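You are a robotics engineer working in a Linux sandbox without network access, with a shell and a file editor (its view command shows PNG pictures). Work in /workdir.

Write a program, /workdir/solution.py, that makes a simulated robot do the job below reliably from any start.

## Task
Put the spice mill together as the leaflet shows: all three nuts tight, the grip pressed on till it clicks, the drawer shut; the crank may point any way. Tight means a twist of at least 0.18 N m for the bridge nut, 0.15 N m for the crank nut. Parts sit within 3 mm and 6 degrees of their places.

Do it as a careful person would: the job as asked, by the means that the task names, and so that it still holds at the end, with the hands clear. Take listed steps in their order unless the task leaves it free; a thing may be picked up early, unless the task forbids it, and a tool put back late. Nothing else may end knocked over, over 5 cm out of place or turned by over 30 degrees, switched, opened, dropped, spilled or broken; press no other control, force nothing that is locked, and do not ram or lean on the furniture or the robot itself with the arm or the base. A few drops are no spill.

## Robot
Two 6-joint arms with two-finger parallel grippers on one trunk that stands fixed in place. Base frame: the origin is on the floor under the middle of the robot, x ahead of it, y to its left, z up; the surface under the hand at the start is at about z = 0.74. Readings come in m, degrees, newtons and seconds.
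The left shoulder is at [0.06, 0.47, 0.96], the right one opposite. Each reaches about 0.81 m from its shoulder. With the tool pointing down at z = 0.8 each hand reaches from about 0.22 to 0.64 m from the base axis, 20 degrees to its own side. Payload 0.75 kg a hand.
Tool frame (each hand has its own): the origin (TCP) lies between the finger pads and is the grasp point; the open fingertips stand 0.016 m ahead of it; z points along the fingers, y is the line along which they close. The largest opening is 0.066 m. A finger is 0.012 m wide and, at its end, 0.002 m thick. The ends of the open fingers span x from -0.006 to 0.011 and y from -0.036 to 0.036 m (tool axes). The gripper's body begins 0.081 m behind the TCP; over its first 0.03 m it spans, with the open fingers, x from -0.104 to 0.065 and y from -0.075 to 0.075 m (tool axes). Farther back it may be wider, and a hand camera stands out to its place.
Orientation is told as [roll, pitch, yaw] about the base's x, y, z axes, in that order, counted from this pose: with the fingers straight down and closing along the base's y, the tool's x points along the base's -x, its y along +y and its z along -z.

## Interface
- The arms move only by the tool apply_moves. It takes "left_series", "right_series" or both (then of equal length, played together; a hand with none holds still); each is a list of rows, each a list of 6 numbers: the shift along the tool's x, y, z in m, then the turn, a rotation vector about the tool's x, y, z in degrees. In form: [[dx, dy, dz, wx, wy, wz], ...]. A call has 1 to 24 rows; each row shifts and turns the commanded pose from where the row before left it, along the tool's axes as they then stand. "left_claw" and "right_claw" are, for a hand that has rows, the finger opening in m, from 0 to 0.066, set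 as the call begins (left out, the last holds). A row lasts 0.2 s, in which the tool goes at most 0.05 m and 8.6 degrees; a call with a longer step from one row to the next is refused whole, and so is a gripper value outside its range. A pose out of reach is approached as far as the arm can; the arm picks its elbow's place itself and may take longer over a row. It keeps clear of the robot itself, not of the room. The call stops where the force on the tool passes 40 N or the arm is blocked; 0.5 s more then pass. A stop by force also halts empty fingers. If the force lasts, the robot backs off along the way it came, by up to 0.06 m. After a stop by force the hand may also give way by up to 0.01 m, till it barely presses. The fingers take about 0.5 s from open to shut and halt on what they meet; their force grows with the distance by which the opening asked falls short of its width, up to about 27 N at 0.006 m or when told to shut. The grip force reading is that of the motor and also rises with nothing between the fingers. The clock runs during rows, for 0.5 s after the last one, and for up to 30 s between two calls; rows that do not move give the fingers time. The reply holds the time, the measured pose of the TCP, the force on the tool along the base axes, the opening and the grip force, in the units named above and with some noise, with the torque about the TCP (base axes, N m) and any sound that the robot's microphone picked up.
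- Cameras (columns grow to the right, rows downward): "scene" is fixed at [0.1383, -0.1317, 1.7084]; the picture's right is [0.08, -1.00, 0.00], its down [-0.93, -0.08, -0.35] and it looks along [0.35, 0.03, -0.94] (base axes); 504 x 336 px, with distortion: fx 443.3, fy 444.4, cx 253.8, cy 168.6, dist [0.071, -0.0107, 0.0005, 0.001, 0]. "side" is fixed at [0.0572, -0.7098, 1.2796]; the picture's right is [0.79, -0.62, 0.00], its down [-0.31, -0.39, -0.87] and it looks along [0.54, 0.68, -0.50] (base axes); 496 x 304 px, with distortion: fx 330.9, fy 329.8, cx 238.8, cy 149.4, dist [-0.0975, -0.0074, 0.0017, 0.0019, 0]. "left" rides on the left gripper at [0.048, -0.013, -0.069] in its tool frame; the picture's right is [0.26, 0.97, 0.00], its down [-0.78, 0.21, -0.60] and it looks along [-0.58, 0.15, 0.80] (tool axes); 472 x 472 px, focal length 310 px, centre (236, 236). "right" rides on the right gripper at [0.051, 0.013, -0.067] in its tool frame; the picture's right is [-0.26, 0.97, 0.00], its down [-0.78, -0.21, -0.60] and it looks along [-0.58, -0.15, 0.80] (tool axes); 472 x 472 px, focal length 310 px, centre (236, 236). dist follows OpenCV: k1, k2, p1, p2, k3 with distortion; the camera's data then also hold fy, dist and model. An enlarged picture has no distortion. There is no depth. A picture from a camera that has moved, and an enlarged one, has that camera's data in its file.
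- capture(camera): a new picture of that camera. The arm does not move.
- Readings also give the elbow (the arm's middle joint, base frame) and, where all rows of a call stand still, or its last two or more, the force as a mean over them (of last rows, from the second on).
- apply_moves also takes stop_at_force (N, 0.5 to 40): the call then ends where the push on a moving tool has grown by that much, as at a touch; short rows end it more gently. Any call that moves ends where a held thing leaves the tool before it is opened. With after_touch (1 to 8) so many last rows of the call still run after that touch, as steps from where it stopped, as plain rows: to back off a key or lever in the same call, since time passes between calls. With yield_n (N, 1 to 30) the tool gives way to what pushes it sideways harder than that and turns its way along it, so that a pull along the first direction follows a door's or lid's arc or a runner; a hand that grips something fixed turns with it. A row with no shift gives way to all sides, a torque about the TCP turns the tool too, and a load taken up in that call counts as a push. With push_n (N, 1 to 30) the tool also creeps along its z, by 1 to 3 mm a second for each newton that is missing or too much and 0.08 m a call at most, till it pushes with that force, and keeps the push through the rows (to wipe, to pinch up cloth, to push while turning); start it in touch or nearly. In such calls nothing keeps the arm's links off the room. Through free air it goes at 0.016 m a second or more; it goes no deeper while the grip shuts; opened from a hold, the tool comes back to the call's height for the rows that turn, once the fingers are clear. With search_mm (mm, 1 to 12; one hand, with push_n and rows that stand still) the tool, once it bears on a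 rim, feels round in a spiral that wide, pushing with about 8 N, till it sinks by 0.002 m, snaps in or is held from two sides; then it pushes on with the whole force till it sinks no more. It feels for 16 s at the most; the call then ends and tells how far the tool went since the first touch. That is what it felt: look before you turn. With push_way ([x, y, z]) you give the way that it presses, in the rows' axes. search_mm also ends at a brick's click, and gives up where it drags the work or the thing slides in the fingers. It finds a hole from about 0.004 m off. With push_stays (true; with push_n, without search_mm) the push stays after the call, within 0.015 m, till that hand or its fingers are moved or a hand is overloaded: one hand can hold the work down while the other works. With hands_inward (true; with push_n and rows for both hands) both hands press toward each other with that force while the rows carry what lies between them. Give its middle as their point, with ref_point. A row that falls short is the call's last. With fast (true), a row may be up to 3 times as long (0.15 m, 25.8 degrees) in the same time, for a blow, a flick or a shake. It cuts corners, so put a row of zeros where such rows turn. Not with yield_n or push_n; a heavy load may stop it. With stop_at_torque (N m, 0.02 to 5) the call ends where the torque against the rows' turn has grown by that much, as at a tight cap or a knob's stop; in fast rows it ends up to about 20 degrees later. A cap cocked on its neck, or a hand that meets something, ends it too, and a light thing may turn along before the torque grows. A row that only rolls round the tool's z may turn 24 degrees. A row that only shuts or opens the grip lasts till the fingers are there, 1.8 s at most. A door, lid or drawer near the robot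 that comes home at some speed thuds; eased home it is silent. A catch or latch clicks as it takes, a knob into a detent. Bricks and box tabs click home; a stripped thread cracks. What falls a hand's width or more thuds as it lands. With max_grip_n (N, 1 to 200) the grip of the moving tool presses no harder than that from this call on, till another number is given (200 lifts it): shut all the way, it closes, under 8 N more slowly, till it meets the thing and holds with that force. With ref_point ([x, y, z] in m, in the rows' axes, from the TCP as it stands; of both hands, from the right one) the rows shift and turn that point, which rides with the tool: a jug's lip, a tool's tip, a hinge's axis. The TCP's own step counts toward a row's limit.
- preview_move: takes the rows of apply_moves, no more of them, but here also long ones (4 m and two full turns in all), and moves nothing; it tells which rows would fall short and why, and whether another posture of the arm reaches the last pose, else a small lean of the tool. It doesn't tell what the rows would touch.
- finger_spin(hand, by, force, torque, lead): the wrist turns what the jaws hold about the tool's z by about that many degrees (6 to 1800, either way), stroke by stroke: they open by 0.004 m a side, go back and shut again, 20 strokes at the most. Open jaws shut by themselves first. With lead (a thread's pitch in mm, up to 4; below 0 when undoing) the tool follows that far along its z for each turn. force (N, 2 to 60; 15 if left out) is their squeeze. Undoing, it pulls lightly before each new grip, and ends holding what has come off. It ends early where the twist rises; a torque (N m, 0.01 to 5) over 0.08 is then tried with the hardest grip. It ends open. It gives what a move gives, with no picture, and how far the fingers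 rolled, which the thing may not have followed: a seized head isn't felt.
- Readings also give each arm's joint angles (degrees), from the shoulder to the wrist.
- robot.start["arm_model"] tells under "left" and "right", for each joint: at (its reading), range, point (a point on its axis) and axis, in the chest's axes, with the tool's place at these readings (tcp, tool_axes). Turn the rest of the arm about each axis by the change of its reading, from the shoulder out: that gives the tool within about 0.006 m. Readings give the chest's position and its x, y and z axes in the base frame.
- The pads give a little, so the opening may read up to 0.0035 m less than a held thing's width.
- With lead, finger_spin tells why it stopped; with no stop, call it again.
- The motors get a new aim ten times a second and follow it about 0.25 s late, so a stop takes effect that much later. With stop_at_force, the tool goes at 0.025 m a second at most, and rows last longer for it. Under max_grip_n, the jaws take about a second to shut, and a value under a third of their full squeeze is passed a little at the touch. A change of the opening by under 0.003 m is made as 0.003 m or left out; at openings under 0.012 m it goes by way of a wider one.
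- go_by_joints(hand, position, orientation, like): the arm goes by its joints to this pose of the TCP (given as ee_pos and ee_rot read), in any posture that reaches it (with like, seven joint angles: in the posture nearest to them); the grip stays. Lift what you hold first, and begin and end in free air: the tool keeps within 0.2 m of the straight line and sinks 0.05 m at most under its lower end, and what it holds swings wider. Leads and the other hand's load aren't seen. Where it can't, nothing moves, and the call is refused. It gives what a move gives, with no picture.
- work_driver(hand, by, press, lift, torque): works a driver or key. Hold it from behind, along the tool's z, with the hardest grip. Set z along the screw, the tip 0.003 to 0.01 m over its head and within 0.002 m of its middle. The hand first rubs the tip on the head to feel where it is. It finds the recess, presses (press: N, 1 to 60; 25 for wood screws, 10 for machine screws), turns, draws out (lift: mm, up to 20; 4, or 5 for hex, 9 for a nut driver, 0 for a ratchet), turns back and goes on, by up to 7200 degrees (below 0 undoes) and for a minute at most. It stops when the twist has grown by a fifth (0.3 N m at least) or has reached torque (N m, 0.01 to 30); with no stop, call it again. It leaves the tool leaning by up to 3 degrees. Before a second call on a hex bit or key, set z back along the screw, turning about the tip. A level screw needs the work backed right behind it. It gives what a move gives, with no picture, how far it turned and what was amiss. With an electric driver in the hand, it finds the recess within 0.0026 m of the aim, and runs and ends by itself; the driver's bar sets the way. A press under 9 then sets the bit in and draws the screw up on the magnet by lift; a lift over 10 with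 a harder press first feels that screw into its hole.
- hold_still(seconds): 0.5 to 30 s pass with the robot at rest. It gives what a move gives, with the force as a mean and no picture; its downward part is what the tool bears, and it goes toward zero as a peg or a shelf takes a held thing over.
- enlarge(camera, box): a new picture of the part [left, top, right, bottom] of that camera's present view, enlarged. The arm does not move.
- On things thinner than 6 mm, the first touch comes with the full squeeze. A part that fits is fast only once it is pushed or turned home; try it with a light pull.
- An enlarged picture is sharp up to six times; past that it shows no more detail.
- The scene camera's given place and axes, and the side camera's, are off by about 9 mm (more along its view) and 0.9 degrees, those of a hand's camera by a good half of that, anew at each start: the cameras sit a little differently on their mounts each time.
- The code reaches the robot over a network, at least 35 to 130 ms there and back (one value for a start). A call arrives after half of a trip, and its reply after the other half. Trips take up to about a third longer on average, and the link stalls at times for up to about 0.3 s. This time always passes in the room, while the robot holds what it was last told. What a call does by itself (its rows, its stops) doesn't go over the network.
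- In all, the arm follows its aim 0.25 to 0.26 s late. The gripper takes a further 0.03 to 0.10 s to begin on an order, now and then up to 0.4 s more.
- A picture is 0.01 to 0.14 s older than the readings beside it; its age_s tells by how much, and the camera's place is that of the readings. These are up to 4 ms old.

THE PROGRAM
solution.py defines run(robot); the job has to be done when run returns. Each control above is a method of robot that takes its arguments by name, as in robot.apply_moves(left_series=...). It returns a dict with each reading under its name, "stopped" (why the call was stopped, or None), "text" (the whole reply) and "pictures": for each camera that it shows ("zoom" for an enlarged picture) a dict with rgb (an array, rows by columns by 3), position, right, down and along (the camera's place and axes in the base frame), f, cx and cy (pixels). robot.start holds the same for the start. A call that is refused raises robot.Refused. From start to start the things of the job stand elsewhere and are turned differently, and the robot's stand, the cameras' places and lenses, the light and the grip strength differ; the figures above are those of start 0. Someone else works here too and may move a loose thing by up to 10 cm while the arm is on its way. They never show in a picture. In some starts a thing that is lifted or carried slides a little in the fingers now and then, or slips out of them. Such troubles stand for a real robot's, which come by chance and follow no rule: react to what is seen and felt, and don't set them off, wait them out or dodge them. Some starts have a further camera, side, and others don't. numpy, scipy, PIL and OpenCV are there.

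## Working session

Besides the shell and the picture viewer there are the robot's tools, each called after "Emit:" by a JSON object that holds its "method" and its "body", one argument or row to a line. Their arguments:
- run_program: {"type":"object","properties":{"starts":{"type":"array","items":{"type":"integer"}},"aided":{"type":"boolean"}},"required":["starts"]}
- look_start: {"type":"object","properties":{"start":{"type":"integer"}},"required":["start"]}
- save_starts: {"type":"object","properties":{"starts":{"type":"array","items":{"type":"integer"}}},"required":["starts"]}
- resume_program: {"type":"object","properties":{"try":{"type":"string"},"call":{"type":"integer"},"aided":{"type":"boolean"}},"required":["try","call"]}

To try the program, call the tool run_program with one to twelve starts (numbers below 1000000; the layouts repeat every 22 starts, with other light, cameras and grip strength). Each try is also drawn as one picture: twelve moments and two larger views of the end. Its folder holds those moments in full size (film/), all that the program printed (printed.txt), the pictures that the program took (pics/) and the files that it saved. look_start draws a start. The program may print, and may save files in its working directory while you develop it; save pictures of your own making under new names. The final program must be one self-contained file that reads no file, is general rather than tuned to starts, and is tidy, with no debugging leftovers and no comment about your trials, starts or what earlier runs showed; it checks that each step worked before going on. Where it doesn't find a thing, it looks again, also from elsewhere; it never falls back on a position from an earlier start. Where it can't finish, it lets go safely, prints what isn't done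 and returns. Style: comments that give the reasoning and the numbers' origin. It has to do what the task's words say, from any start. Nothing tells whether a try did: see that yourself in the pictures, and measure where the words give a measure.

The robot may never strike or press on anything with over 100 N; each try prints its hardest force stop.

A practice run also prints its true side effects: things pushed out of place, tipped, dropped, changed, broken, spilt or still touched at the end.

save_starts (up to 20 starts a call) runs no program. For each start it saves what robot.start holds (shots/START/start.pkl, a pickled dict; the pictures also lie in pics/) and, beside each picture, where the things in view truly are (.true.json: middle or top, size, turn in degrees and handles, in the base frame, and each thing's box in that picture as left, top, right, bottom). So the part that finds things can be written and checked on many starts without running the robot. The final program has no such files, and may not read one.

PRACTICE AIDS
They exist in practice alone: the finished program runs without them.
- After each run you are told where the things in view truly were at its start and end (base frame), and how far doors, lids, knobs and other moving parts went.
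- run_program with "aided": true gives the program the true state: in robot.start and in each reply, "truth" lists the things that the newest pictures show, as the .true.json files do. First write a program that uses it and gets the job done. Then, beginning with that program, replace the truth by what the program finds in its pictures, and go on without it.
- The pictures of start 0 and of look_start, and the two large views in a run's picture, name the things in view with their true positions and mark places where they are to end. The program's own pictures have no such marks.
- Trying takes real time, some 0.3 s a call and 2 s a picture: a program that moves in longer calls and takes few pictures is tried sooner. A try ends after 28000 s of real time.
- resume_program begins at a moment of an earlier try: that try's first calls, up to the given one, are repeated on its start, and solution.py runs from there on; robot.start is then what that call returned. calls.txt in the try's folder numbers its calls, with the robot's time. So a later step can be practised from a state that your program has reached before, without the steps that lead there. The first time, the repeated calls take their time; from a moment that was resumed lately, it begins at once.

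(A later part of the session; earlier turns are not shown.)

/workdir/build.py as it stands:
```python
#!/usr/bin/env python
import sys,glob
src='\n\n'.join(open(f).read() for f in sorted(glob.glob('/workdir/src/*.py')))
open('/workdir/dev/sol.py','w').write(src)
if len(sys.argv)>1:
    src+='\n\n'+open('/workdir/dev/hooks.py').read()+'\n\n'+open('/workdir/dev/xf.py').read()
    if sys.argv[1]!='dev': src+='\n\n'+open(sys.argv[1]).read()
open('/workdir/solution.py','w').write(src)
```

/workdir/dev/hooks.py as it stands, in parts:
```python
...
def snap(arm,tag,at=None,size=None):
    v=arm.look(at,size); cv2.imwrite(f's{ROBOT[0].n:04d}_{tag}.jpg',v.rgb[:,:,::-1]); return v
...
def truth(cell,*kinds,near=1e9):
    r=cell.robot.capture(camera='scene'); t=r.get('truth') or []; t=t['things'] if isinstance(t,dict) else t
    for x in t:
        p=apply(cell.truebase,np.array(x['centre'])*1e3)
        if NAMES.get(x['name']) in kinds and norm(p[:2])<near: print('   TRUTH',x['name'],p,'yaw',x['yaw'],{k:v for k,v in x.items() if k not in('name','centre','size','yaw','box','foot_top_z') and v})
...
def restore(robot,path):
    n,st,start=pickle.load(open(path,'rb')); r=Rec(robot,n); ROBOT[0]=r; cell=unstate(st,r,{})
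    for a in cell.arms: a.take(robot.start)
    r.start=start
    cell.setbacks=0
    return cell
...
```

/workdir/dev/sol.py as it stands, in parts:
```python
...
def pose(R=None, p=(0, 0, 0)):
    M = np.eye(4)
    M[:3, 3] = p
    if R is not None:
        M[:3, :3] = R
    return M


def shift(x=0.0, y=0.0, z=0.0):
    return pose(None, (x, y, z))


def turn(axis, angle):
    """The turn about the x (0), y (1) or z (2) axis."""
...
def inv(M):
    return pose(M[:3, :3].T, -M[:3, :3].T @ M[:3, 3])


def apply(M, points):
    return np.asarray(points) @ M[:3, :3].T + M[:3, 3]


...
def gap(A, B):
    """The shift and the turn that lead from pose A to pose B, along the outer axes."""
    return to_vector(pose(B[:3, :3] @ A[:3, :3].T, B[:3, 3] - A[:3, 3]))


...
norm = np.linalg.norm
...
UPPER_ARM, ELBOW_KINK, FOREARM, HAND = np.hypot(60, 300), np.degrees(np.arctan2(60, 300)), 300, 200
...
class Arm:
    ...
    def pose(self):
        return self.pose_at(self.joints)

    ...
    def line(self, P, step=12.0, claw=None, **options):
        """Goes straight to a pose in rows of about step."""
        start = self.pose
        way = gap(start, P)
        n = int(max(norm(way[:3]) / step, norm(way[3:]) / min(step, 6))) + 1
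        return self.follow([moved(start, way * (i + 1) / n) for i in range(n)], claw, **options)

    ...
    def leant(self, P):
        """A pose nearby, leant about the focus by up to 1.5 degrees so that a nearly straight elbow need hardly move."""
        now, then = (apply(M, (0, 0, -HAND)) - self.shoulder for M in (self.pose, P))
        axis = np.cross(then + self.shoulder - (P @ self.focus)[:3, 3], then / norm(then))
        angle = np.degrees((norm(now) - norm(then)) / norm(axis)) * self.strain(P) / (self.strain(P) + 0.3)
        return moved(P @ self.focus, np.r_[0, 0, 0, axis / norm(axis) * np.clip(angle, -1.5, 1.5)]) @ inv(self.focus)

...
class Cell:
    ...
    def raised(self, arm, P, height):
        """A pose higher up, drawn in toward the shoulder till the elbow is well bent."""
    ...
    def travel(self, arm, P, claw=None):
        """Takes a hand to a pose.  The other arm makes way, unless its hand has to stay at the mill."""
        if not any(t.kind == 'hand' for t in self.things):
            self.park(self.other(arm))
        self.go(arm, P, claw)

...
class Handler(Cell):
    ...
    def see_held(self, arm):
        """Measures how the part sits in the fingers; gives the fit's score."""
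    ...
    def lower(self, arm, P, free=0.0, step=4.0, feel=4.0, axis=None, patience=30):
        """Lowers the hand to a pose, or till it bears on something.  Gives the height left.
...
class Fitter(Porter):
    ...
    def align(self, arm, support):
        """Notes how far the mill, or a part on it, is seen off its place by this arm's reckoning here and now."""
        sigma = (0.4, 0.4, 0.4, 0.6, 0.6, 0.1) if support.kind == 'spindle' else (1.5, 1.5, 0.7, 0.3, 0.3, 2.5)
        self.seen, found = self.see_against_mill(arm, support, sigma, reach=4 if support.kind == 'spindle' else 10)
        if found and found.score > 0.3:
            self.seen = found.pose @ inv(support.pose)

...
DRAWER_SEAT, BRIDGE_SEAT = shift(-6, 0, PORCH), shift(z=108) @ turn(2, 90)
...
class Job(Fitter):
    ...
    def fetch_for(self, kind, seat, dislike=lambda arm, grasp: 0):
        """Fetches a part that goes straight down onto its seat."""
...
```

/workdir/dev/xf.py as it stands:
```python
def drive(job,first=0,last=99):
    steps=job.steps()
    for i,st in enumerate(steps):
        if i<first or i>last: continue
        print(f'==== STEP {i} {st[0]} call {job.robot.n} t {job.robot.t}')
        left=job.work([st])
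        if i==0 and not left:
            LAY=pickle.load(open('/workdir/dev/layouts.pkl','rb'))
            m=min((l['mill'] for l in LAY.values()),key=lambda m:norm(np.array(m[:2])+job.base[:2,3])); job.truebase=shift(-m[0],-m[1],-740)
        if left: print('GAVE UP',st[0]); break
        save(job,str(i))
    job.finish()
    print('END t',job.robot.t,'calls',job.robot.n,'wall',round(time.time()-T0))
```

```bash
cd /workdir; cat > dev/x64.py <<'EOF'
def run(robot):
    job=restore(robot,'/workdir/runs/043_start32/ck_5.pkl')
    job.area=(job.area[0]-30,*job.area[1:])
    hold=job.fetch_for('bridge',BRIDGE_SEAT,lambda arm,g: 50*(g.pose[0,3]<-30))
    arm=hold.arm; thing=arm.held[0]; job.seen=np.eye(4)
    YAW=turn(2,0)
    def tool(h): return job.seen@shift(z=h)@YAW@hold.pose@inv(arm.held[1])
    def height(): return (arm.pose@arm.held[1]-job.seen@hold.pose)[2,3]
    def off(): return gap(job.seen@YAW@hold.pose,arm.pose@arm.held[1])
    job.travel(arm,job.raised(arm,tool(61),22)); arm.line(tool(71),6)
    job.lower(arm,tool(64.5),step=10); job.align(arm,job.mill); job.see_held(arm)
    job.lower(arm,tool(59.5),step=3,feel=0)
    print('LEFT',job.lower(arm,tool(47),8,3,0),arm.joints)
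    def rise(h):
        for _ in range(12):
            if height()>h: break
            arm.line(arm.leant(shift(z=height()+5)@tool(0)),3)
    for k in range(8):
        n0=job.robot.n
        rise(39)
        h0=height()
        job.align(arm,job.mill); job.see_held(arm)
        d=shift(*apply(turn(2,137*k),(1.5,0,0)))
        left=job.lower(arm,d@tool(31),3,3,0)
        o2=off(); job.see_held(arm)
        print('TRIAL',k,'IN' if height()<33.5 else 'stuck',f'h0 {h0:.1f}',o2[:3],off(),job.robot.n-n0)
        if height()<33.5: continue
        t=np.cross((0,0,1),apply(arm.pose,(0,0,-HAND))-arm.shoulder); t/=norm(t)
        start=arm.pose
        for s in (6,12,15,18,21,24,12,0,-12,-15,-18,-21,-24,-12,0):
            P=shift(*t*s)@start
            arm.line(shift(z=(arm.pose-P)[2,3])@P,2.5)
            g=gap(start,arm.pose)
            print('  SWEEP',s,f'{g[:3]@t:.1f} z {g[2]:.1f} Ft {arm.force@t:.1f}',arm.force)
            if k==0 and abs(s)==24: snap(arm,'sw')
            if g[2]<-4: break
        arm.line(shift(z=(arm.pose-start)[2,3])@start,2.5)
        job.see_held(arm)
        print('  AFTER','IN' if height()<33.5 else 'stuck',off(),arm.force)
        truth(job,'ring','hopper','spindle')
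EOF
./build.py dev/x64.py
```

```text
(no output)
```

Emit:
{"method": "resume_program", "body": {
  "try": "043_start32",
  "call": 402,
  "aided": true
}}

```text
start 32: the program ran to its end; ended at 982 s after 350 calls; force stops 0; side effects: mill bridge is still touched; picture: runs/048_start32/film.png
truly, at the start (base frame, m): spice drawer middle [0.431, 0.15, 0.756], turned -125.0 degrees; burr spindle middle [0.638, 0.092, 0.805], turned -93.0 degrees; ring burr middle [0.434, -0.039, 0.753], turned 84.0 degrees; copper hopper middle [0.475, 0.329, 0.757], turned 111.0 degrees; mill bridge middle [0.662, -0.231, 0.747], turned -94.0 degrees; mill crank middle [0.452, -0.285, 0.752], turned 149.0 degrees; bridge nut middle [0.347, -0.055, 0.748], turned 14.0 degrees; bridge nut middle [0.542, -0.204, 0.748], turned 7.0 degrees; crank nut middle [0.492, -0.13, 0.749], turned -53.0 degrees; crank grip middle [0.337, -0.237, 0.752], turned 150.0 degrees; spindle block middle [0.638, 0.092, 0.749], turned -93.0 degrees
truly, at the end (base frame, m): spice drawer middle [0.571, -0.021, 0.764], turned -90.0 degrees; burr spindle middle [0.593, -0.023, 0.847], turned -58.0 degrees; ring burr middle [0.587, -0.02, 0.811], turned 33.0 degrees; copper hopper middle [0.586, -0.02, 0.831], turned -29.0 degrees; mill bridge middle [0.597, -0.025, 0.877], turned -92.0 degrees; mill crank middle [0.452, -0.285, 0.752], turned 149.0 degrees; bridge nut middle [0.347, -0.055, 0.748], turned 14.0 degrees; bridge nut middle [0.542, -0.204, 0.748], turned 7.0 degrees; crank nut middle [0.492, -0.13, 0.749], turned -53.0 degrees; crank grip middle [0.337, -0.237, 0.752], turned 150.0 degrees; spindle block middle [0.634, 0.092, 0.749], turned -93.0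 degrees; leaflet middle [0.818, 0.055, 0.873], turned -94.0 degrees; drip dish middle [0.387, 0.54, 0.748], turned -90.0 degrees; steel infuser middle [0.497, 0.51, 0.763], turned -90.0 degrees; tank lid middle [0.372, 0.72, 0.753], turned -90.0 degrees; small oak shelf middle [0.489, 0.66, 0.747], turned -90.0 degrees
bridge 0.83 n189 d [-0.12 -0.03 -0.06 -0.33  0.06  0.19]
   see 714 bridge 0.83 n190 d [-0.14 -0.03 -0.06 -0.33  0.05  0.22]
  AFTER IN [ 8.7  -5.59 23.05 -0.02  0.12 -0.93] [-7.8 -1.7 -1.2]
   TRUTH burr spindle [  5.89  -3.41 107.  ] yaw -60.0 {'tilt': 7}
   TRUTH ring burr [-0.11 -0.41 71.  ] yaw 33.0 {}
   TRUTH copper hopper [-1.11 -0.41 91.  ] yaw -29.0 {}
   see 724 mill 0.27 n9 d [ 3.37 -0.16  1.13  0.   -0.1  -0.08]
   see 725 bridge 0.86 n195 d [ 0.05  0.05  0.07  0.28  0.   -0.1 ]
   see 725 bridge 0.86 n195 d [ 0.05  0.05  0.07  0.28  0.   -0.1 ]
    sink [-0.1   0.43 18.6   0.29 -0.55  0.01] 4.7 [-2.9 -1.4 -1.5]
    sink [-0.25  0.73 21.95  0.37 -0.71  0.23] 11.0 [-2.9 -0.8 -1.5]
    sink [-0.66 -0.36 15.45  0.01 -0.41  0.09] 0 [ 4.2  1.4 -1.2]
    sink [-0.26 -0.34 15.35  0.01 -0.36 -0.03] 2.9 [0.8 0.  0.7]
    sink [ 0.35  1.36 18.05  0.4  -0.4   0.02] 8.6 [-1.7 -1.  -1.2]
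    sink [-0.38  0.83 15.68  0.34 -0.07 -0.06] 0 [-0.8 -1.  -0.7]
    sink [-0.16  0.25 12.72  0.04  0.03  0.01] 0 [-4.3 -1.9 -0.9]
    sink [-0.82 -0.09  6.8  -0.14 -0.01  0.02] 0 [-0.9  0.3 -0.5]
    sink [ 0.6   0.29  6.06  0.06  0.02 -0.11] 2.3 [-2.5 -1.7 -0.7]
    sink [ 0.72  0.39  5.66  0.02 -0.29  0.11] 4.9 [ 0.  -0.7  0.1]
    sink [ 0.68  0.5   5.26  0.07  0.07 -0.13] 7.5 [-4.8 -2.3  1.5]
    sink [ 1.9   1.46  5.28  0.27  0.21 -0.14] 10.5 [-0.8 -1.   4.2]
    sink [ 2.25  1.47  4.87  0.99  0.3  -0.22] 13.1 [2.9 0.6 7.8]
   see 739 bridge 0.85 n183 d [-0.02 -0.03  0.   -0.    0.1  -0.  ]
   see 739 bridge 0.86 n183 d [-0.01 -0.03  0.   -0.    0.09 -0.  ]
TRIAL 7 stuck h0 47.2 [ 1.46  0.47 36.22] [ 2.37  1.15 36.94  1.2   0.28 -0.46] 24
  SWEEP 6 0.6 z -0.3 Ft -1.9 [ 3.3 -0.4  8.8]
  SWEEP 12 7.4 z 0.3 Ft -2.0 [ 4.1 -0.1 10. ]
  SWEEP 15 11.3 z 0.8 Ft -1.7 [-4.6 -4.3  4.4]
  SWEEP 18 12.9 z 0.8 Ft -3.0 [ 3.6 -1.5  7.4]
  SWEEP 21 14.7 z 0.6 Ft -4.2 [ 3.6 -2.9  7. ]
  SWEEP 24 18.7 z 0.9 Ft -4.2 [-1.4 -5.4  6.9]
  SWEEP 12 20.0 z 0.8 Ft -3.0 [ 4.3 -1.2  8.3]
  SWEEP 0 18.3 z 1.0 Ft -0.6 [3.6 1.2 8.3]
  SWEEP -12 -1.6 z -0.5 Ft 1.3 [-3.8 -0.5  3.6]
  SWEEP -15 -12.4 z -8.1 Ft 3.0 [-5.7  0.5 -0.1]
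   see 751 bridge 0.82 n190 d [-0.01 -0.06 -0.04 -0.43 -0.    0.05]
   see 751 bridge 0.82 n189 d [ 0.   -0.07 -0.05 -0.43 -0.01  0.04]
  AFTER IN [ 9.01 -5.85 23.01  0.54  0.77 -1.6 ] [-0.2  0.2  1.8]
   TRUTH burr spindle [  5.89  -3.41 107.  ] yaw -58.0 {'tilt': 8}
   TRUTH ring burr [-0.11 -0.41 71.  ] yaw 33.0 {}
   TRUTH copper hopper [-1.11 -0.41 91.  ] yaw -29.0 {}
```

```bash
cd /workdir; grep -E "TRIAL|SWEEP|AFTER|LEFT|TURNED|PLAN|Error|Trouble|TRUTH" runs/048_start32/printed.txt | cut -c1-160
```

```text
PLAN bridge right 1.4 0.6 [-44.5    0.    19.79] 30 [-190. -125.    0.    0.    0.    0.] right 1.7 2.1 [-21.09   0.    17.54] 52 [  0.    0.  109.5   0.    0. 
LEFT -2.220219173748035 [ 25.84  62.39  29.34  54.2   68.06 -71.35]
TRIAL 0 stuck h0 44.5 [ 2.16  0.76 36.49] [ 3.15  1.51 36.78  0.58 -0.29 -0.18] 11
  SWEEP 6 1.7 z 0.1 Ft -1.0 [ 0.4 -0.9  4. ]
  SWEEP 12 8.9 z 1.0 Ft -0.8 [2.  0.1 2.9]
  SWEEP 15 12.6 z 0.9 Ft -1.6 [ 1.4 -1.1  2. ]
  SWEEP 18 14.1 z 0.8 Ft -3.0 [ 2.5 -2.1  8. ]
  SWEEP 21 15.7 z 1.0 Ft -2.4 [-2.4 -3.9  3.5]
  SWEEP 24 18.5 z 1.1 Ft -3.6 [ 1.8 -3.1  3.5]
  SWEEP 12 20.5 z 1.0 Ft -2.3 [5.6 0.3 6.6]
  SWEEP 0 17.5 z 1.5 Ft 0.3 [5.4 3.1 6.6]
  SWEEP -12 -6.5 z -0.1 Ft 1.4 [4.4 3.8 4.6]
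  SWEEP -15 -12.8 z 0.9 Ft 1.0 [-3.2 -0.5  1.8]
  SWEEP -18 -14.8 z 0.3 Ft 2.1 [0.4 2.6 3.5]
  SWEEP -21 -16.1 z 0.6 Ft 0.7 [4.2 2.9 6.1]
  SWEEP -24 -19.4 z 1.2 Ft 3.6 [-1.8  3.1  1.9]
  SWEEP -12 -20.5 z 1.1 Ft 2.3 [-6.2 -0.6  0.4]
  SWEEP 0 -13.8 z 1.8 Ft 0.4 [-5.6 -2.4  0.8]
  AFTER stuck [ 6.62  0.32 37.25  0.62 -0.71 -0.48] [0.  0.7 0.6]
   TRUTH burr spindle [  2.89   0.59 106.  ] yaw -59.0 {'tilt': 3}
   TRUTH ring burr [-0.11 -0.41 71.  ] yaw 34.0 {}
   TRUTH copper hopper [-1.11 -0.41 91.  ] yaw -29.0 {}
TRIAL 1 stuck h0 40.5 [-0.47  2.38 36.41] [ 0.06  2.65 36.93  0.84  0.12 -0.3 ] 20
  SWEEP 6 1.3 z -0.4 Ft -0.5 [-0.3 -0.7  4.9]
  SWEEP 12 9.1 z 0.8 Ft -1.8 [-0.4 -2.2  3.1]
  SWEEP 15 11.2 z 0.7 Ft -0.9 [-4.5 -3.3  2.7]
  SWEEP 18 12.9 z 0.9 Ft -2.3 [ 2.5 -1.3  4.5]
  SWEEP 21 14.6 z 1.0 Ft -3.3 [ 1.3 -3.   3.8]
  SWEEP 24 16.7 z 1.0 Ft -4.4 [ 4.3 -2.7  6.6]
  SWEEP 12 18.8 z 0.9 Ft -3.0 [8.  0.7 7. ]
  SWEEP 0 17.5 z 1.2 Ft -2.1 [ 0.4 -2.2  5.9]
  SWEEP -12 -0.9 z -0.4 Ft 0.2 [-2.1 -0.9  1.9]
  SWEEP -15 -11.5 z -0.5 Ft 0.5 [3.8 2.5 7.6]
  SWEEP -18 -15.3 z -3.1 Ft 1.2 [-6.1 -1.8  0.5]
  SWEEP -21 -16.1 z -3.0 Ft 0.2 [-2.6 -1.1 -0.2]
  SWEEP -24 -16.9 z -7.6 Ft 2.7 [-5.7  0.1 -0.5]
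  AFTER IN [11.99 -8.57 31.24  0.93 -0.09 -1.64] [-1.7  0.2  1.3]
   TRUTH burr spindle [  7.89  -5.41 107.  ] yaw -58.0 {'tilt': 10}
   TRUTH ring burr [-0.11 -0.41 71.  ] yaw 34.0 {}
   TRUTH copper hopper [-1.11 -0.41 91.  ] yaw -29.0 {}
TRIAL 2 stuck h0 39.1 [ 1.35 -1.31 36.23] [ 2.38 -1.04 36.6   0.71  0.55 -0.56] 22
  SWEEP 6 0.8 z -0.1 Ft -0.5 [ 0.9 -0.1  7.9]
  SWEEP 12 6.1 z 0.2 Ft -1.7 [ 3.4 -0.2  9.7]
  SWEEP 15 11.9 z 0.6 Ft -2.5 [ 4.2 -0.7  9.7]
  SWEEP 18 14.4 z 1.1 Ft -2.0 [ 2.9 -0.8  8.3]
  SWEEP 21 16.6 z 1.3 Ft -4.2 [-3.2 -6.3  7.9]
  SWEEP 24 17.6 z 0.8 Ft -4.7 [ 5.3 -2.6 11. ]
  SWEEP 12 17.3 z -9.7 Ft -4.5 [ 6.4 -1.8  6.8]
  AFTER IN [-7.15 11.64 26.94  0.8   0.74  0.7 ] [4.5 0.5 6.7]
   TRUTH burr spindle [ -4.11   7.59 107.  ] yaw -56.0 {'tilt': 9}
   TRUTH ring burr [-0.11 -0.41 71.  ] yaw 34.0 {}
   TRUTH copper hopper [-1.11 -0.41 91.  ] yaw -29.0 {}
TRIAL 3 stuck h0 40.4 [ 2.46  3.85 36.65] [ 3.3   4.3  37.24  1.17 -0.21 -0.57] 24
  SWEEP 6 2.7 z -0.0 Ft -0.7 [-1.1 -1.4  5.9]
  SWEEP 12 8.0 z 0.4 Ft -1.2 [ 0.  -1.3  5.9]
  SWEEP 15 9.5 z 0.4 Ft -2.1 [ 3.4 -0.6  9.2]
  SWEEP 18 12.0 z 0.6 Ft -2.5 [ 0.5 -2.6  7.4]
  SWEEP 21 15.7 z 0.6 Ft -3.3 [ 2.  -2.7  8.5]
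  SWEEP 24 17.6 z 0.4 Ft -4.9 [-0.5 -5.8  8.5]
  SWEEP 12 18.8 z 0.6 Ft -2.8 [ 1.4 -2.4  8.3]
  SWEEP 0 18.0 z 0.9 Ft -1.3 [2.8 0.  7.6]
  SWEEP -12 -0.3 z -0.9 Ft -0.3 [2.  0.7 9.5]
  SWEEP -15 -9.6 z 0.0 Ft 1.4 [-5.  -1.   6.1]
  SWEEP -18 -12.3 z -0.4 Ft 1.0 [ 2.8  2.6 10.5]
  SWEEP -21 -16.1 z -9.3 Ft 2.6 [-6.3 -0.3  0.1]
  AFTER IN [11.22 -6.69 25.85  1.07  0.24 -1.5 ] [-5.5 -1.6  1.2]
   TRUTH burr spindle [  7.89  -4.41 107.  ] yaw -58.0 {'tilt': 9}
   TRUTH ring burr [-0.11 -0.41 71.  ] yaw 34.0 {}
   TRUTH copper hopper [-1.11 -0.41 91.  ] yaw -29.0 {}
TRIAL 4 stuck h0 45.1 [-0.21  1.6  36.35] [ 0.54  2.06 36.72  1.01  0.36 -0.2 ] 27
  SWEEP 6 1.6 z -0.1 Ft -1.7 [ 0.5 -1.6  8.2]
  SWEEP 12 7.5 z 0.4 Ft -1.1 [2.5 0.  9.4]
  SWEEP 15 11.0 z 0.7 Ft -1.7 [-1.3 -2.6  7.8]
  SWEEP 18 13.3 z 1.2 Ft -2.8 [-3.5 -5.   6.2]
  SWEEP 21 15.8 z 0.9 Ft -2.9 [ 4.3 -1.1 10.6]
  SWEEP 24 17.6 z 1.1 Ft -3.4 [-2.1 -4.9  8.3]
  SWEEP 12 18.7 z 1.3 Ft -3.6 [ 3.2 -2.4  7.5]
  SWEEP 0 17.8 z 1.4 Ft -0.9 [-2.6 -2.3  7.1]
  SWEEP -12 0.8 z -0.8 Ft -0.2 [ 2.1  0.8 10.6]
  SWEEP -15 -9.3 z -0.3 Ft 1.4 [-3.9 -0.4  8.4]
  SWEEP -18 -14.7 z -11.1 Ft 1.4 [-6.  -1.5  0.9]
  AFTER IN [ 7.84 -7.64 22.87  0.66  0.78 -1.4 ] [2.9 1.8 5.8]
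   TRUTH burr spindle [  5.89  -4.41 107.  ] yaw -58.0 {'tilt': 8}
   TRUTH ring burr [-0.11 -0.41 71.  ] yaw 33.0 {}
   TRUTH copper hopper [-1.11 -0.41 91.  ] yaw -29.0 {}
TRIAL 5 stuck h0 41.3 [ 2.35  0.89 36.46] [ 3.91  1.45 37.23  1.54 -0.35 -0.12] 22
  SWEEP 6 0.8 z -0.6 Ft -0.6 [ 0.8 -0.3  5.1]
  SWEEP 12 8.6 z 0.3 Ft -0.8 [2.4 0.3 6.1]
  SWEEP 15 10.6 z 0.5 Ft -0.8 [-3.3 -2.6  4.7]
  SWEEP 18 12.9 z 0.6 Ft -2.7 [-2.2 -4.2  5. ]
  SWEEP 21 15.1 z 0.7 Ft -3.2 [-1.6 -4.4  6.2]
  SWEEP 24 17.2 z 0.7 Ft -3.5 [ 3.  -2.4  7.1]
  SWEEP 12 19.8 z 0.8 Ft -2.6 [ 1.8 -2.   7.5]
  SWEEP 0 18.3 z 1.1 Ft -1.0 [-3.9 -3.1  4. ]
  SWEEP -12 0.7 z -0.7 Ft 0.5 [-1.7 -0.3  5.4]
  SWEEP -15 -11.9 z -8.6 Ft 3.2 [-5.6  0.7  0.3]
  AFTER IN [10.15 -6.05 25.38  1.28 -0.13 -1.03] [3.1 0.8 3.4]
   TRUTH burr spindle [  6.89  -3.41 107.  ] yaw -58.0 {'tilt': 8}
   TRUTH ring burr [-0.11 -0.41 71.  ] yaw 33.0 {}
   TRUTH copper hopper [-1.11 -0.41 91.  ] yaw -29.0 {}
TRIAL 6 stuck h0 40.1 [ 0.73  3.34 36.56] [ 1.95  3.94 36.99  0.81  0.14 -0.6 ] 23
  SWEEP 6 1.6 z -0.2 Ft -1.6 [ 0.2 -1.7  8.4]
  SWEEP 12 8.4 z 0.3 Ft -2.1 [-0.7 -2.7  7.3]
  SWEEP 15 10.6 z 0.8 Ft -2.5 [-2.2 -3.9  7.1]
  SWEEP 18 12.5 z 0.8 Ft -1.9 [-2.5 -3.4  6.6]
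  SWEEP 21 14.5 z 0.6 Ft -3.7 [ 3.6 -2.3  9.5]
  SWEEP 24 16.7 z 0.9 Ft -4.8 [ 0.3 -5.2  7.1]
  SWEEP 12 18.5 z 0.8 Ft -3.1 [-1.4 -4.2  6.4]
  SWEEP 0 17.9 z 1.1 Ft -2.0 [-0.7 -2.6  8. ]
  SWEEP -12 0.2 z -0.6 Ft -0.2 [-3.  -1.8  6.2]
  SWEEP -15 -11.2 z -0.1 Ft 1.7 [-5.3 -0.8  4.8]
  SWEEP -18 -12.8 z -0.3 Ft 1.1 [-2.   0.2  6.1]
  SWEEP -21 -14.4 z -14.6 Ft 3.4 [-3.1  2.2  1.3]
  AFTER IN [ 8.7  -5.59 23.05 -0.02  0.12 -0.93] [-7.8 -1.7 -1.2]
   TRUTH burr spindle [  5.89  -3.41 107.  ] yaw -60.0 {'tilt': 7}
   TRUTH ring burr [-0.11 -0.41 71.  ] yaw 33.0 {}
   TRUTH copper hopper [-1.11 -0.41 91.  ] yaw -29.0 {}
TRIAL 7 stuck h0 47.2 [ 1.46  0.47 36.22] [ 2.37  1.15 36.94  1.2   0.28 -0.46] 24
  SWEEP 6 0.6 z -0.3 Ft -1.9 [ 3.3 -0.4  8.8]
  SWEEP 12 7.4 z 0.3 Ft -2.0 [ 4.1 -0.1 10. ]
  SWEEP 15 11.3 z 0.8 Ft -1.7 [-4.6 -4.3  4.4]
  SWEEP 18 12.9 z 0.8 Ft -3.0 [ 3.6 -1.5  7.4]
  SWEEP 21 14.7 z 0.6 Ft -4.2 [ 3.6 -2.9  7. ]
  SWEEP 24 18.7 z 0.9 Ft -4.2 [-1.4 -5.4  6.9]
  SWEEP 12 20.0 z 0.8 Ft -3.0 [ 4.3 -1.2  8.3]
  SWEEP 0 18.3 z 1.0 Ft -0.6 [3.6 1.2 8.3]
  SWEEP -12 -1.6 z -0.5 Ft 1.3 [-3.8 -0.5  3.6]
  SWEEP -15 -12.4 z -8.1 Ft 3.0 [-5.7  0.5 -0.1]
  AFTER IN [ 9.01 -5.85 23.01  0.54  0.77 -1.6 ] [-0.2  0.2  1.8]
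   TRUTH burr spindle [  5.89  -3.41 107.  ] yaw -58.0 {'tilt': 8}
   TRUTH ring burr [-0.11 -0.41 71.  ] yaw 33.0 {}
   TRUTH copper hopper [-1.11 -0.41 91.  ] yaw -29.0 {}
```

```bash
cd /workdir; cat src/60_job.py
```

```text
# ---------------------------------------------------------------------------------------------------------------
# Knowing where things are, and getting about among them
# ---------------------------------------------------------------------------------------------------------------

PARKED = {'left': np.array([20, -20, 97, 0, 100, 0.0]), 'right': np.array([-20, -20, 97, 0, 100, 0.0])}
MIDDLE = np.array([0, 0, TOP])          # of the mill
# What the arm lags by turns with the tool, so a long swing can end 25 mm too far out.  An elbow bent by this much
# has 35 mm to spare.
BENT = 50


class Cell:
    """The two arms and the things on the table."""

    def __init__(self, robot):
        self.robot = robot
        self.arms = [Arm(robot, side) for side in SHOULDERS]
        self.mill, self.stand = Thing('mill', np.eye(4)), Thing('stand', np.eye(4))
        self.things = [self.mill, self.stand]
        self.sightings = []
        self.blanks = []        # places where a part seemed to be, but a close look found none
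        self.setbacks = 0       # in the present step
        self.begun = False      # once the hands are at work, a part may have fallen over

    def other(self, arm):
        return self.arms[arm is self.arms[0]]

    def room(self, *without):
        return Room([t for t in self.things if t not in without])

    def scenery(self, *without):
        return [(t.shape, t.pose) for t in self.things if t.shape and t not in without]

    # ----- calibration -----

    def find_mill(self):
        """Finds the mill in the overview, and so where the robot and the scene camera stand in its frame."""
        x0, x1, y0, y1 = area = (300, 720, -300, 300)       # where both arms can work on it
        picture = mosaic(self.robot, level(oblong(x0 - 100, x1 + 100, y0 - 100, y1 + 100), TABLE_Z))
        view = View(picture, shift(z=-TABLE_Z) @ camera_pose(picture))
        belief, mill = Tints(view, area, shift(z=-TABLE_Z)).search('mill', [], (8, 8, 8, 0.5, 0.5, 6))
        if belief < 0.45:
            raise Trouble('the mill was not found')
        self.things, self.sightings = [self.mill, self.stand], []
        found = locate(view, mill.shape, mill.pose, (8, 8, 8, 0.5, 0.5, 6), reach=8)
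        self.scene = inv(found.pose) @ view.camera
        self.base = shift(z=-TABLE_Z) @ turn(2, -heading(found.pose[:2, 0])) @ shift(*-found.pose[:2, 3])
        # The mat around the mill, as far as a hand could get at a part on it: x0, x1, y0, y1.
        self.area = (TABLE_EDGE - 25 - found.pose[0, 3], 260, -470, 470)
        self.unknowns = np.zeros(28)
        self.solve()

    def solve(self):
        """Fits the robot's place, and each arm's joint offsets and tool offset, to all sightings of the mill."""
        def adopt(x):
            self.stand.pose = shift(*x[:3]) @ turn(2, x[3]) @ self.base
            for i, arm in enumerate(self.arms):
                arm.base = self.stand.pose
                arm.offsets, arm.tool = x[4 + 12 * i:10 + 12 * i], from_vector(x[10 + 12 * i:16 + 12 * i])

        def errors(x):
            adopt(x)
            frame = shift(*MIDDLE)
            rest = [root @ to_vector(inv(frame) @ arm.pose_at(q) @ mill @ frame) for arm, q, mill, root in self.sightings]
            spread = np.r_[25, 25, 3, 1, np.tile([1, 1.5, 2, 3, 3, 3, 2, 2, 2, 0.5, 0.5, 0.5], 2)]
            return np.concatenate([*rest, x / spread])

        self.unknowns = least_squares(errors, self.unknowns, loss='soft_l1', f_scale=2, xtol=1e-4).x
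        adopt(self.unknowns)

    def see_mill(self, arm, sigma=(3, 3, 3, 0.7, 0.7, 0.7), view=None):
        """Where the mill is by this arm's reckoning, here and now; None if it is not made out."""
        view = view or arm.look()
        frame = shift(*MIDDLE)
        found = locate(view, self.mill.shape, np.eye(4), sigma, frame, self.scenery(self.mill))
        if found.score < 0.5 or found.count < 60:
            return None
        # What the arm's model leaves unexplained, 0.5 mm and 0.15 degrees, bounds the worth of a sighting.
        spread = np.linalg.inv(found.weight + 1e-6 * np.eye(6)) + np.diag(np.repeat([0.5, 0.15], 3) ** 2)
        root = np.linalg.cholesky(np.linalg.inv(spread)).T
        self.sightings.append((arm, view.joints, inv(arm.pose_at(view.joints)) @ found.pose, root))
        return found.pose

    def calibrate(self, arm):
        """Looks at the mill in postures that differ in every joint."""
        outward = heading(-arm.shoulder)
        # The fingers stand out best against the plain mat.
        for x, y in ((-150, 100), (-120, 220), (-60, 300), (-180, 20)):
            self.travel(arm, lean((x, y * np.sign(arm.shoulder[1]), 300), outward, 0))
            if arm.find_eye() > 0.6:
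                break
        else:
            raise Trouble(f'the {arm.side} camera did not make out its fingers')
        seen = 0
        for tilt, aside, twist, distance in ((25, 0, 0, 190), (40, 30, 0, 170), (10, 35, 25, 170), (5, 0, -30, 150),
                                             (20, -35, -20, 170), (40, -30, 15, 160), (45, 0, 0, 150), (25, 0, 0, 130)):
            # The camera sees best what lies a little above the fingers' line.
            poses = [lean(MIDDLE, outward + aside * k, tilt + more) @ turn(2, twist * k) @ shift(30, 0, -distance - back)
                     for more, back, k in ((0, 0, 1), (8, 20, 1), (15, 40, 0.8), (20, 80, 0.6), (25, 120, 0.5))]
            poses = [P for P in poses if arm.margin(P) > 0 and arm.strain(P) < 0.8 and self.room().clearance(P, OPEN) > 25]
            if poses:
                self.travel(arm, shift(z=15) @ poses[0])
                arm.line(poses[0])
                if self.see_mill(arm, (20, 20, 15, 3, 3, 3) if seen < 3 else (6, 6, 6, 1.5, 1.5, 1.5)) is not None:
                    seen += 1
                    self.solve()
        if seen < 4:
            raise Trouble(f'the {arm.side} camera did not make out the mill')

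    # ----- finding the parts -----

    def outlook(self, arm, point, *without):
        """A pose from which the hand's camera sees a point on the table and what lies around it, or None."""
        room, scenery, plate, best = self.room(), self.scenery(*without), Room([self.stand]), (-np.inf, None)
        for distance, tilt in ((240, 10), (240, 25), (240, 40), (300, 25), (300, 40)):
            for aside in (0, -25, 25, -50, 50, -75, 75):
                P = lean(point, heading(point - arm.shoulder) + aside, tilt) @ shift(20, 0, -distance)
                if (arm.margin(P) > 0 and room.clearance(P, OPEN) > 25
                        and not View(arm.lens, P @ arm.eye).hidden(point[None], scenery).any()):
                    # The line of sight should also pass well clear of the stand's plate.
                    best = max(best, (plate.distance(np.linspace(point, (P @ arm.eye)[:3, 3], 20)[4:], 35), P),
                               key=lambda b: b[0])
        return best[1]

    def overview(self, corners):
        """The scene camera's view of a part of the mat."""
        for arm in self.arms:
            self.park(arm)
        return View(mosaic(self.robot, apply(inv(self.base), level(corners, 0))), self.scene)

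    def views(self, by_hand):
        """Views of the mat: the scene camera's first, then the hands' of what that one sees worst."""
        yield self.overview(oblong(*self.area))
        for arm in (arm for arm in self.arms if by_hand and not arm.held):
            side = np.sign(arm.shoulder[1])
            for x, y in ((85, 20), (-130, 40), (20, 130), (-190, 280), (90, 300)):
                P = self.outlook(arm, np.array([x, side * y, 15]))
                if P is not None:
                    self.travel(arm, P, OPEN)
                    yield arm.look()
            self.park(arm)

    def missing(self):
        kinds = list(LOOSE)
        for thing in self.things:
            if thing.kind in kinds:
                kinds.remove(thing.kind)
        return kinds

    def survey(self, by_hand=True):
        """Looks for all things whose place isn't known."""
        for view in self.views(by_hand):
            tints = Tints(view, self.area, self.stand.pose)
            if not any(t.kind == 'leaflet' for t in self.things):
                found = tints.leaflet()
                if found.score > 0.7 and found.count > 80:
                    self.things.append(Thing('leaflet', found.pose))
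            for kind in self.missing():
                thing = self.find(tints, kind)
                if thing:
                    self.things.append(thing)
            if not self.missing():
                return
        self.blanks = []        # the close look may have been the wrong one

    def find(self, tints, kind):
        """A thing of a kind in a view, or None.  The spindle stands in its block till it is taken."""
        for block in (t for t in self.things if (t.kind, kind) == ('block', 'spindle')):
            thing = Thing(kind, block.pose @ shift(z=18))
            if not self.begun or locate(tints.view, thing.shape, thing.pose, (1.5, 1.5, 1, 0.5, 0.5, 0.1)).score > 0.4:
                return thing
        if self.begun or kind != 'spindle':
            belief, thing = tints.search(kind, self.scenery(), (4, 4, 2, 0.5, 0.5, 8), None if self.begun else 1,
                                         [point for k, point in self.blanks if k == kind])
            print('survey', kind, round(belief, 2), thing and to_vector(thing.pose))
            if belief > 0.3:
                thing.sure = kind == 'block' or (belief > 0.5 and not self.begun)
                return thing

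    def inspect(self, thing):
        """Finds where a part has got to and on which side it lies: from close by, or else with the scene camera."""
        arms = sorted((arm for arm in self.arms if not arm.held), key=lambda arm: norm(arm.shoulder - thing.middle))
        for arm in arms:
            P = self.outlook(arm, thing.middle, thing)
            if P is not None:
                self.travel(arm, P, OPEN)
                view = arm.look(thing.middle, 2 * thing.shape.radius + 90)
                break
        else:
            view = self.overview(oblong(-60, 60, -60, 60) + thing.middle[:2])
        belief, seen = Tints(view, self.area, self.stand.pose).search(
            thing.kind, self.scenery(thing), (4, 4, 1.5, 0.5, 0.5, 8), None if self.begun else 1)
        print('inspect', thing.kind, round(belief, 2), seen and to_vector(seen.pose))
        if belief < 0.3:
            raise Trouble(f'the {thing.kind} is not where it seemed to be', thing)
        thing.pose, thing.sure = seen.pose, True

    def forget(self, thing):
        """A part is not where it was thought to be; the spindle may have been moved with its block."""
        self.blanks += [] if thing.sure else [(thing.kind, thing.middle)]
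        self.things = [t for t in self.things if t is not thing and (thing.kind, t.kind) != ('spindle', 'block')]

    def loose(self, kind):
        """The loose things of a kind."""
        if kind in self.missing():
            self.survey()
        things = [t for t in self.things if t.kind == kind and t.loose]
        if not things:
            raise Trouble(f'the {kind} was not found')
        for thing in things:
            if not thing.sure:
                self.inspect(thing)
        return things

    # ----- getting about -----

    def raised(self, arm, P, height):
        """A pose higher up, drawn in toward the shoulder till the elbow is well bent."""
        inward = (arm.shoulder - P[:3, 3]) * (1, 1, 0)
        for share in np.arange(0, 0.3, 0.02):
            higher = shift(*inward * share + (0, 0, height)) @ P
            if arm.margin(higher) > -3 and arm.joints_for(higher)[2] > BENT:
                break
        return higher

    def travel(self, arm, P, claw=None):
        """Takes a hand to a pose.  The other arm makes way, unless its hand has to stay at the mill."""
        if not any(t.kind == 'hand' for t in self.things):
            self.park(self.other(arm))
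        self.go(arm, P, claw)

    def go(self, arm, P, claw=None):
        """Takes the hand, and what it holds, to a pose over all that is in the way."""
        if arm.overstretched:
            arm.line(shift(z=max(300 - arm.pose[2, 3], 0)) @ arm.pose)
            arm.jump(PARKED[arm.side])
        room, start = self.room(*[arm.held[0]] if arm.held else []), arm.pose
        claw = None if arm.held else claw
        opening = max(arm.width, claw or 0)

        def clearance(M):
            if arm.held is None:
                return room.clearance(M, opening)
            load = apply(M @ arm.held[1], arm.held[0].shape.points)
            return min(room.clearance(M, opening), room.distance(load), load[:, 2].min())

        def shortfall(route):
            stops, worst = [arm.joints, *route], 0
            for a, b in zip(stops, stops[1:]):
                for t in np.linspace(0, 1, int(abs(b - a).max() / 2) + 2)[1:]:
                    M = arm.pose_at(a + (b - a) * t)
                    # The arm strays the more, the farther it is from either end.
                    wanted = min(25, *(c + 0.2 * norm(M[:3, 3] - end[:3, 3]) for c, end in ends))
                    worst = max(worst, wanted - clearance(M))
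            return worst

        ends, best = [(clearance(M), M) for M in (start, P)], None
        stretched = arm.joints_for(P)[2] < BENT and abs(arm.joints_for(P) - arm.joints).max() > 15
        for height in (0, 60, 110, 160, 210, 260, 310):
            stops = [self.raised(arm, M, max(height - M[2, 3], 15)) for M in (start, P)
                     if height > M[2, 3] + 15 or (M is P and stretched)]
            route = [arm.joints_for(M) for M in (*stops, P)]
            short = shortfall(route)
            if best is None or short < best[0]:
                best = short, route
            if short < 2:
                break
        for q in best[1]:
            if not arm.swing(q, claw):
                raise Trouble(f'the {arm.side} arm was stopped on its way: {arm.reply["stopped"]}')

    def park(self, arm):
        if abs(arm.joints - PARKED[arm.side]).max() > 6:
            self.go(arm, arm.pose_at(PARKED[arm.side]))
```

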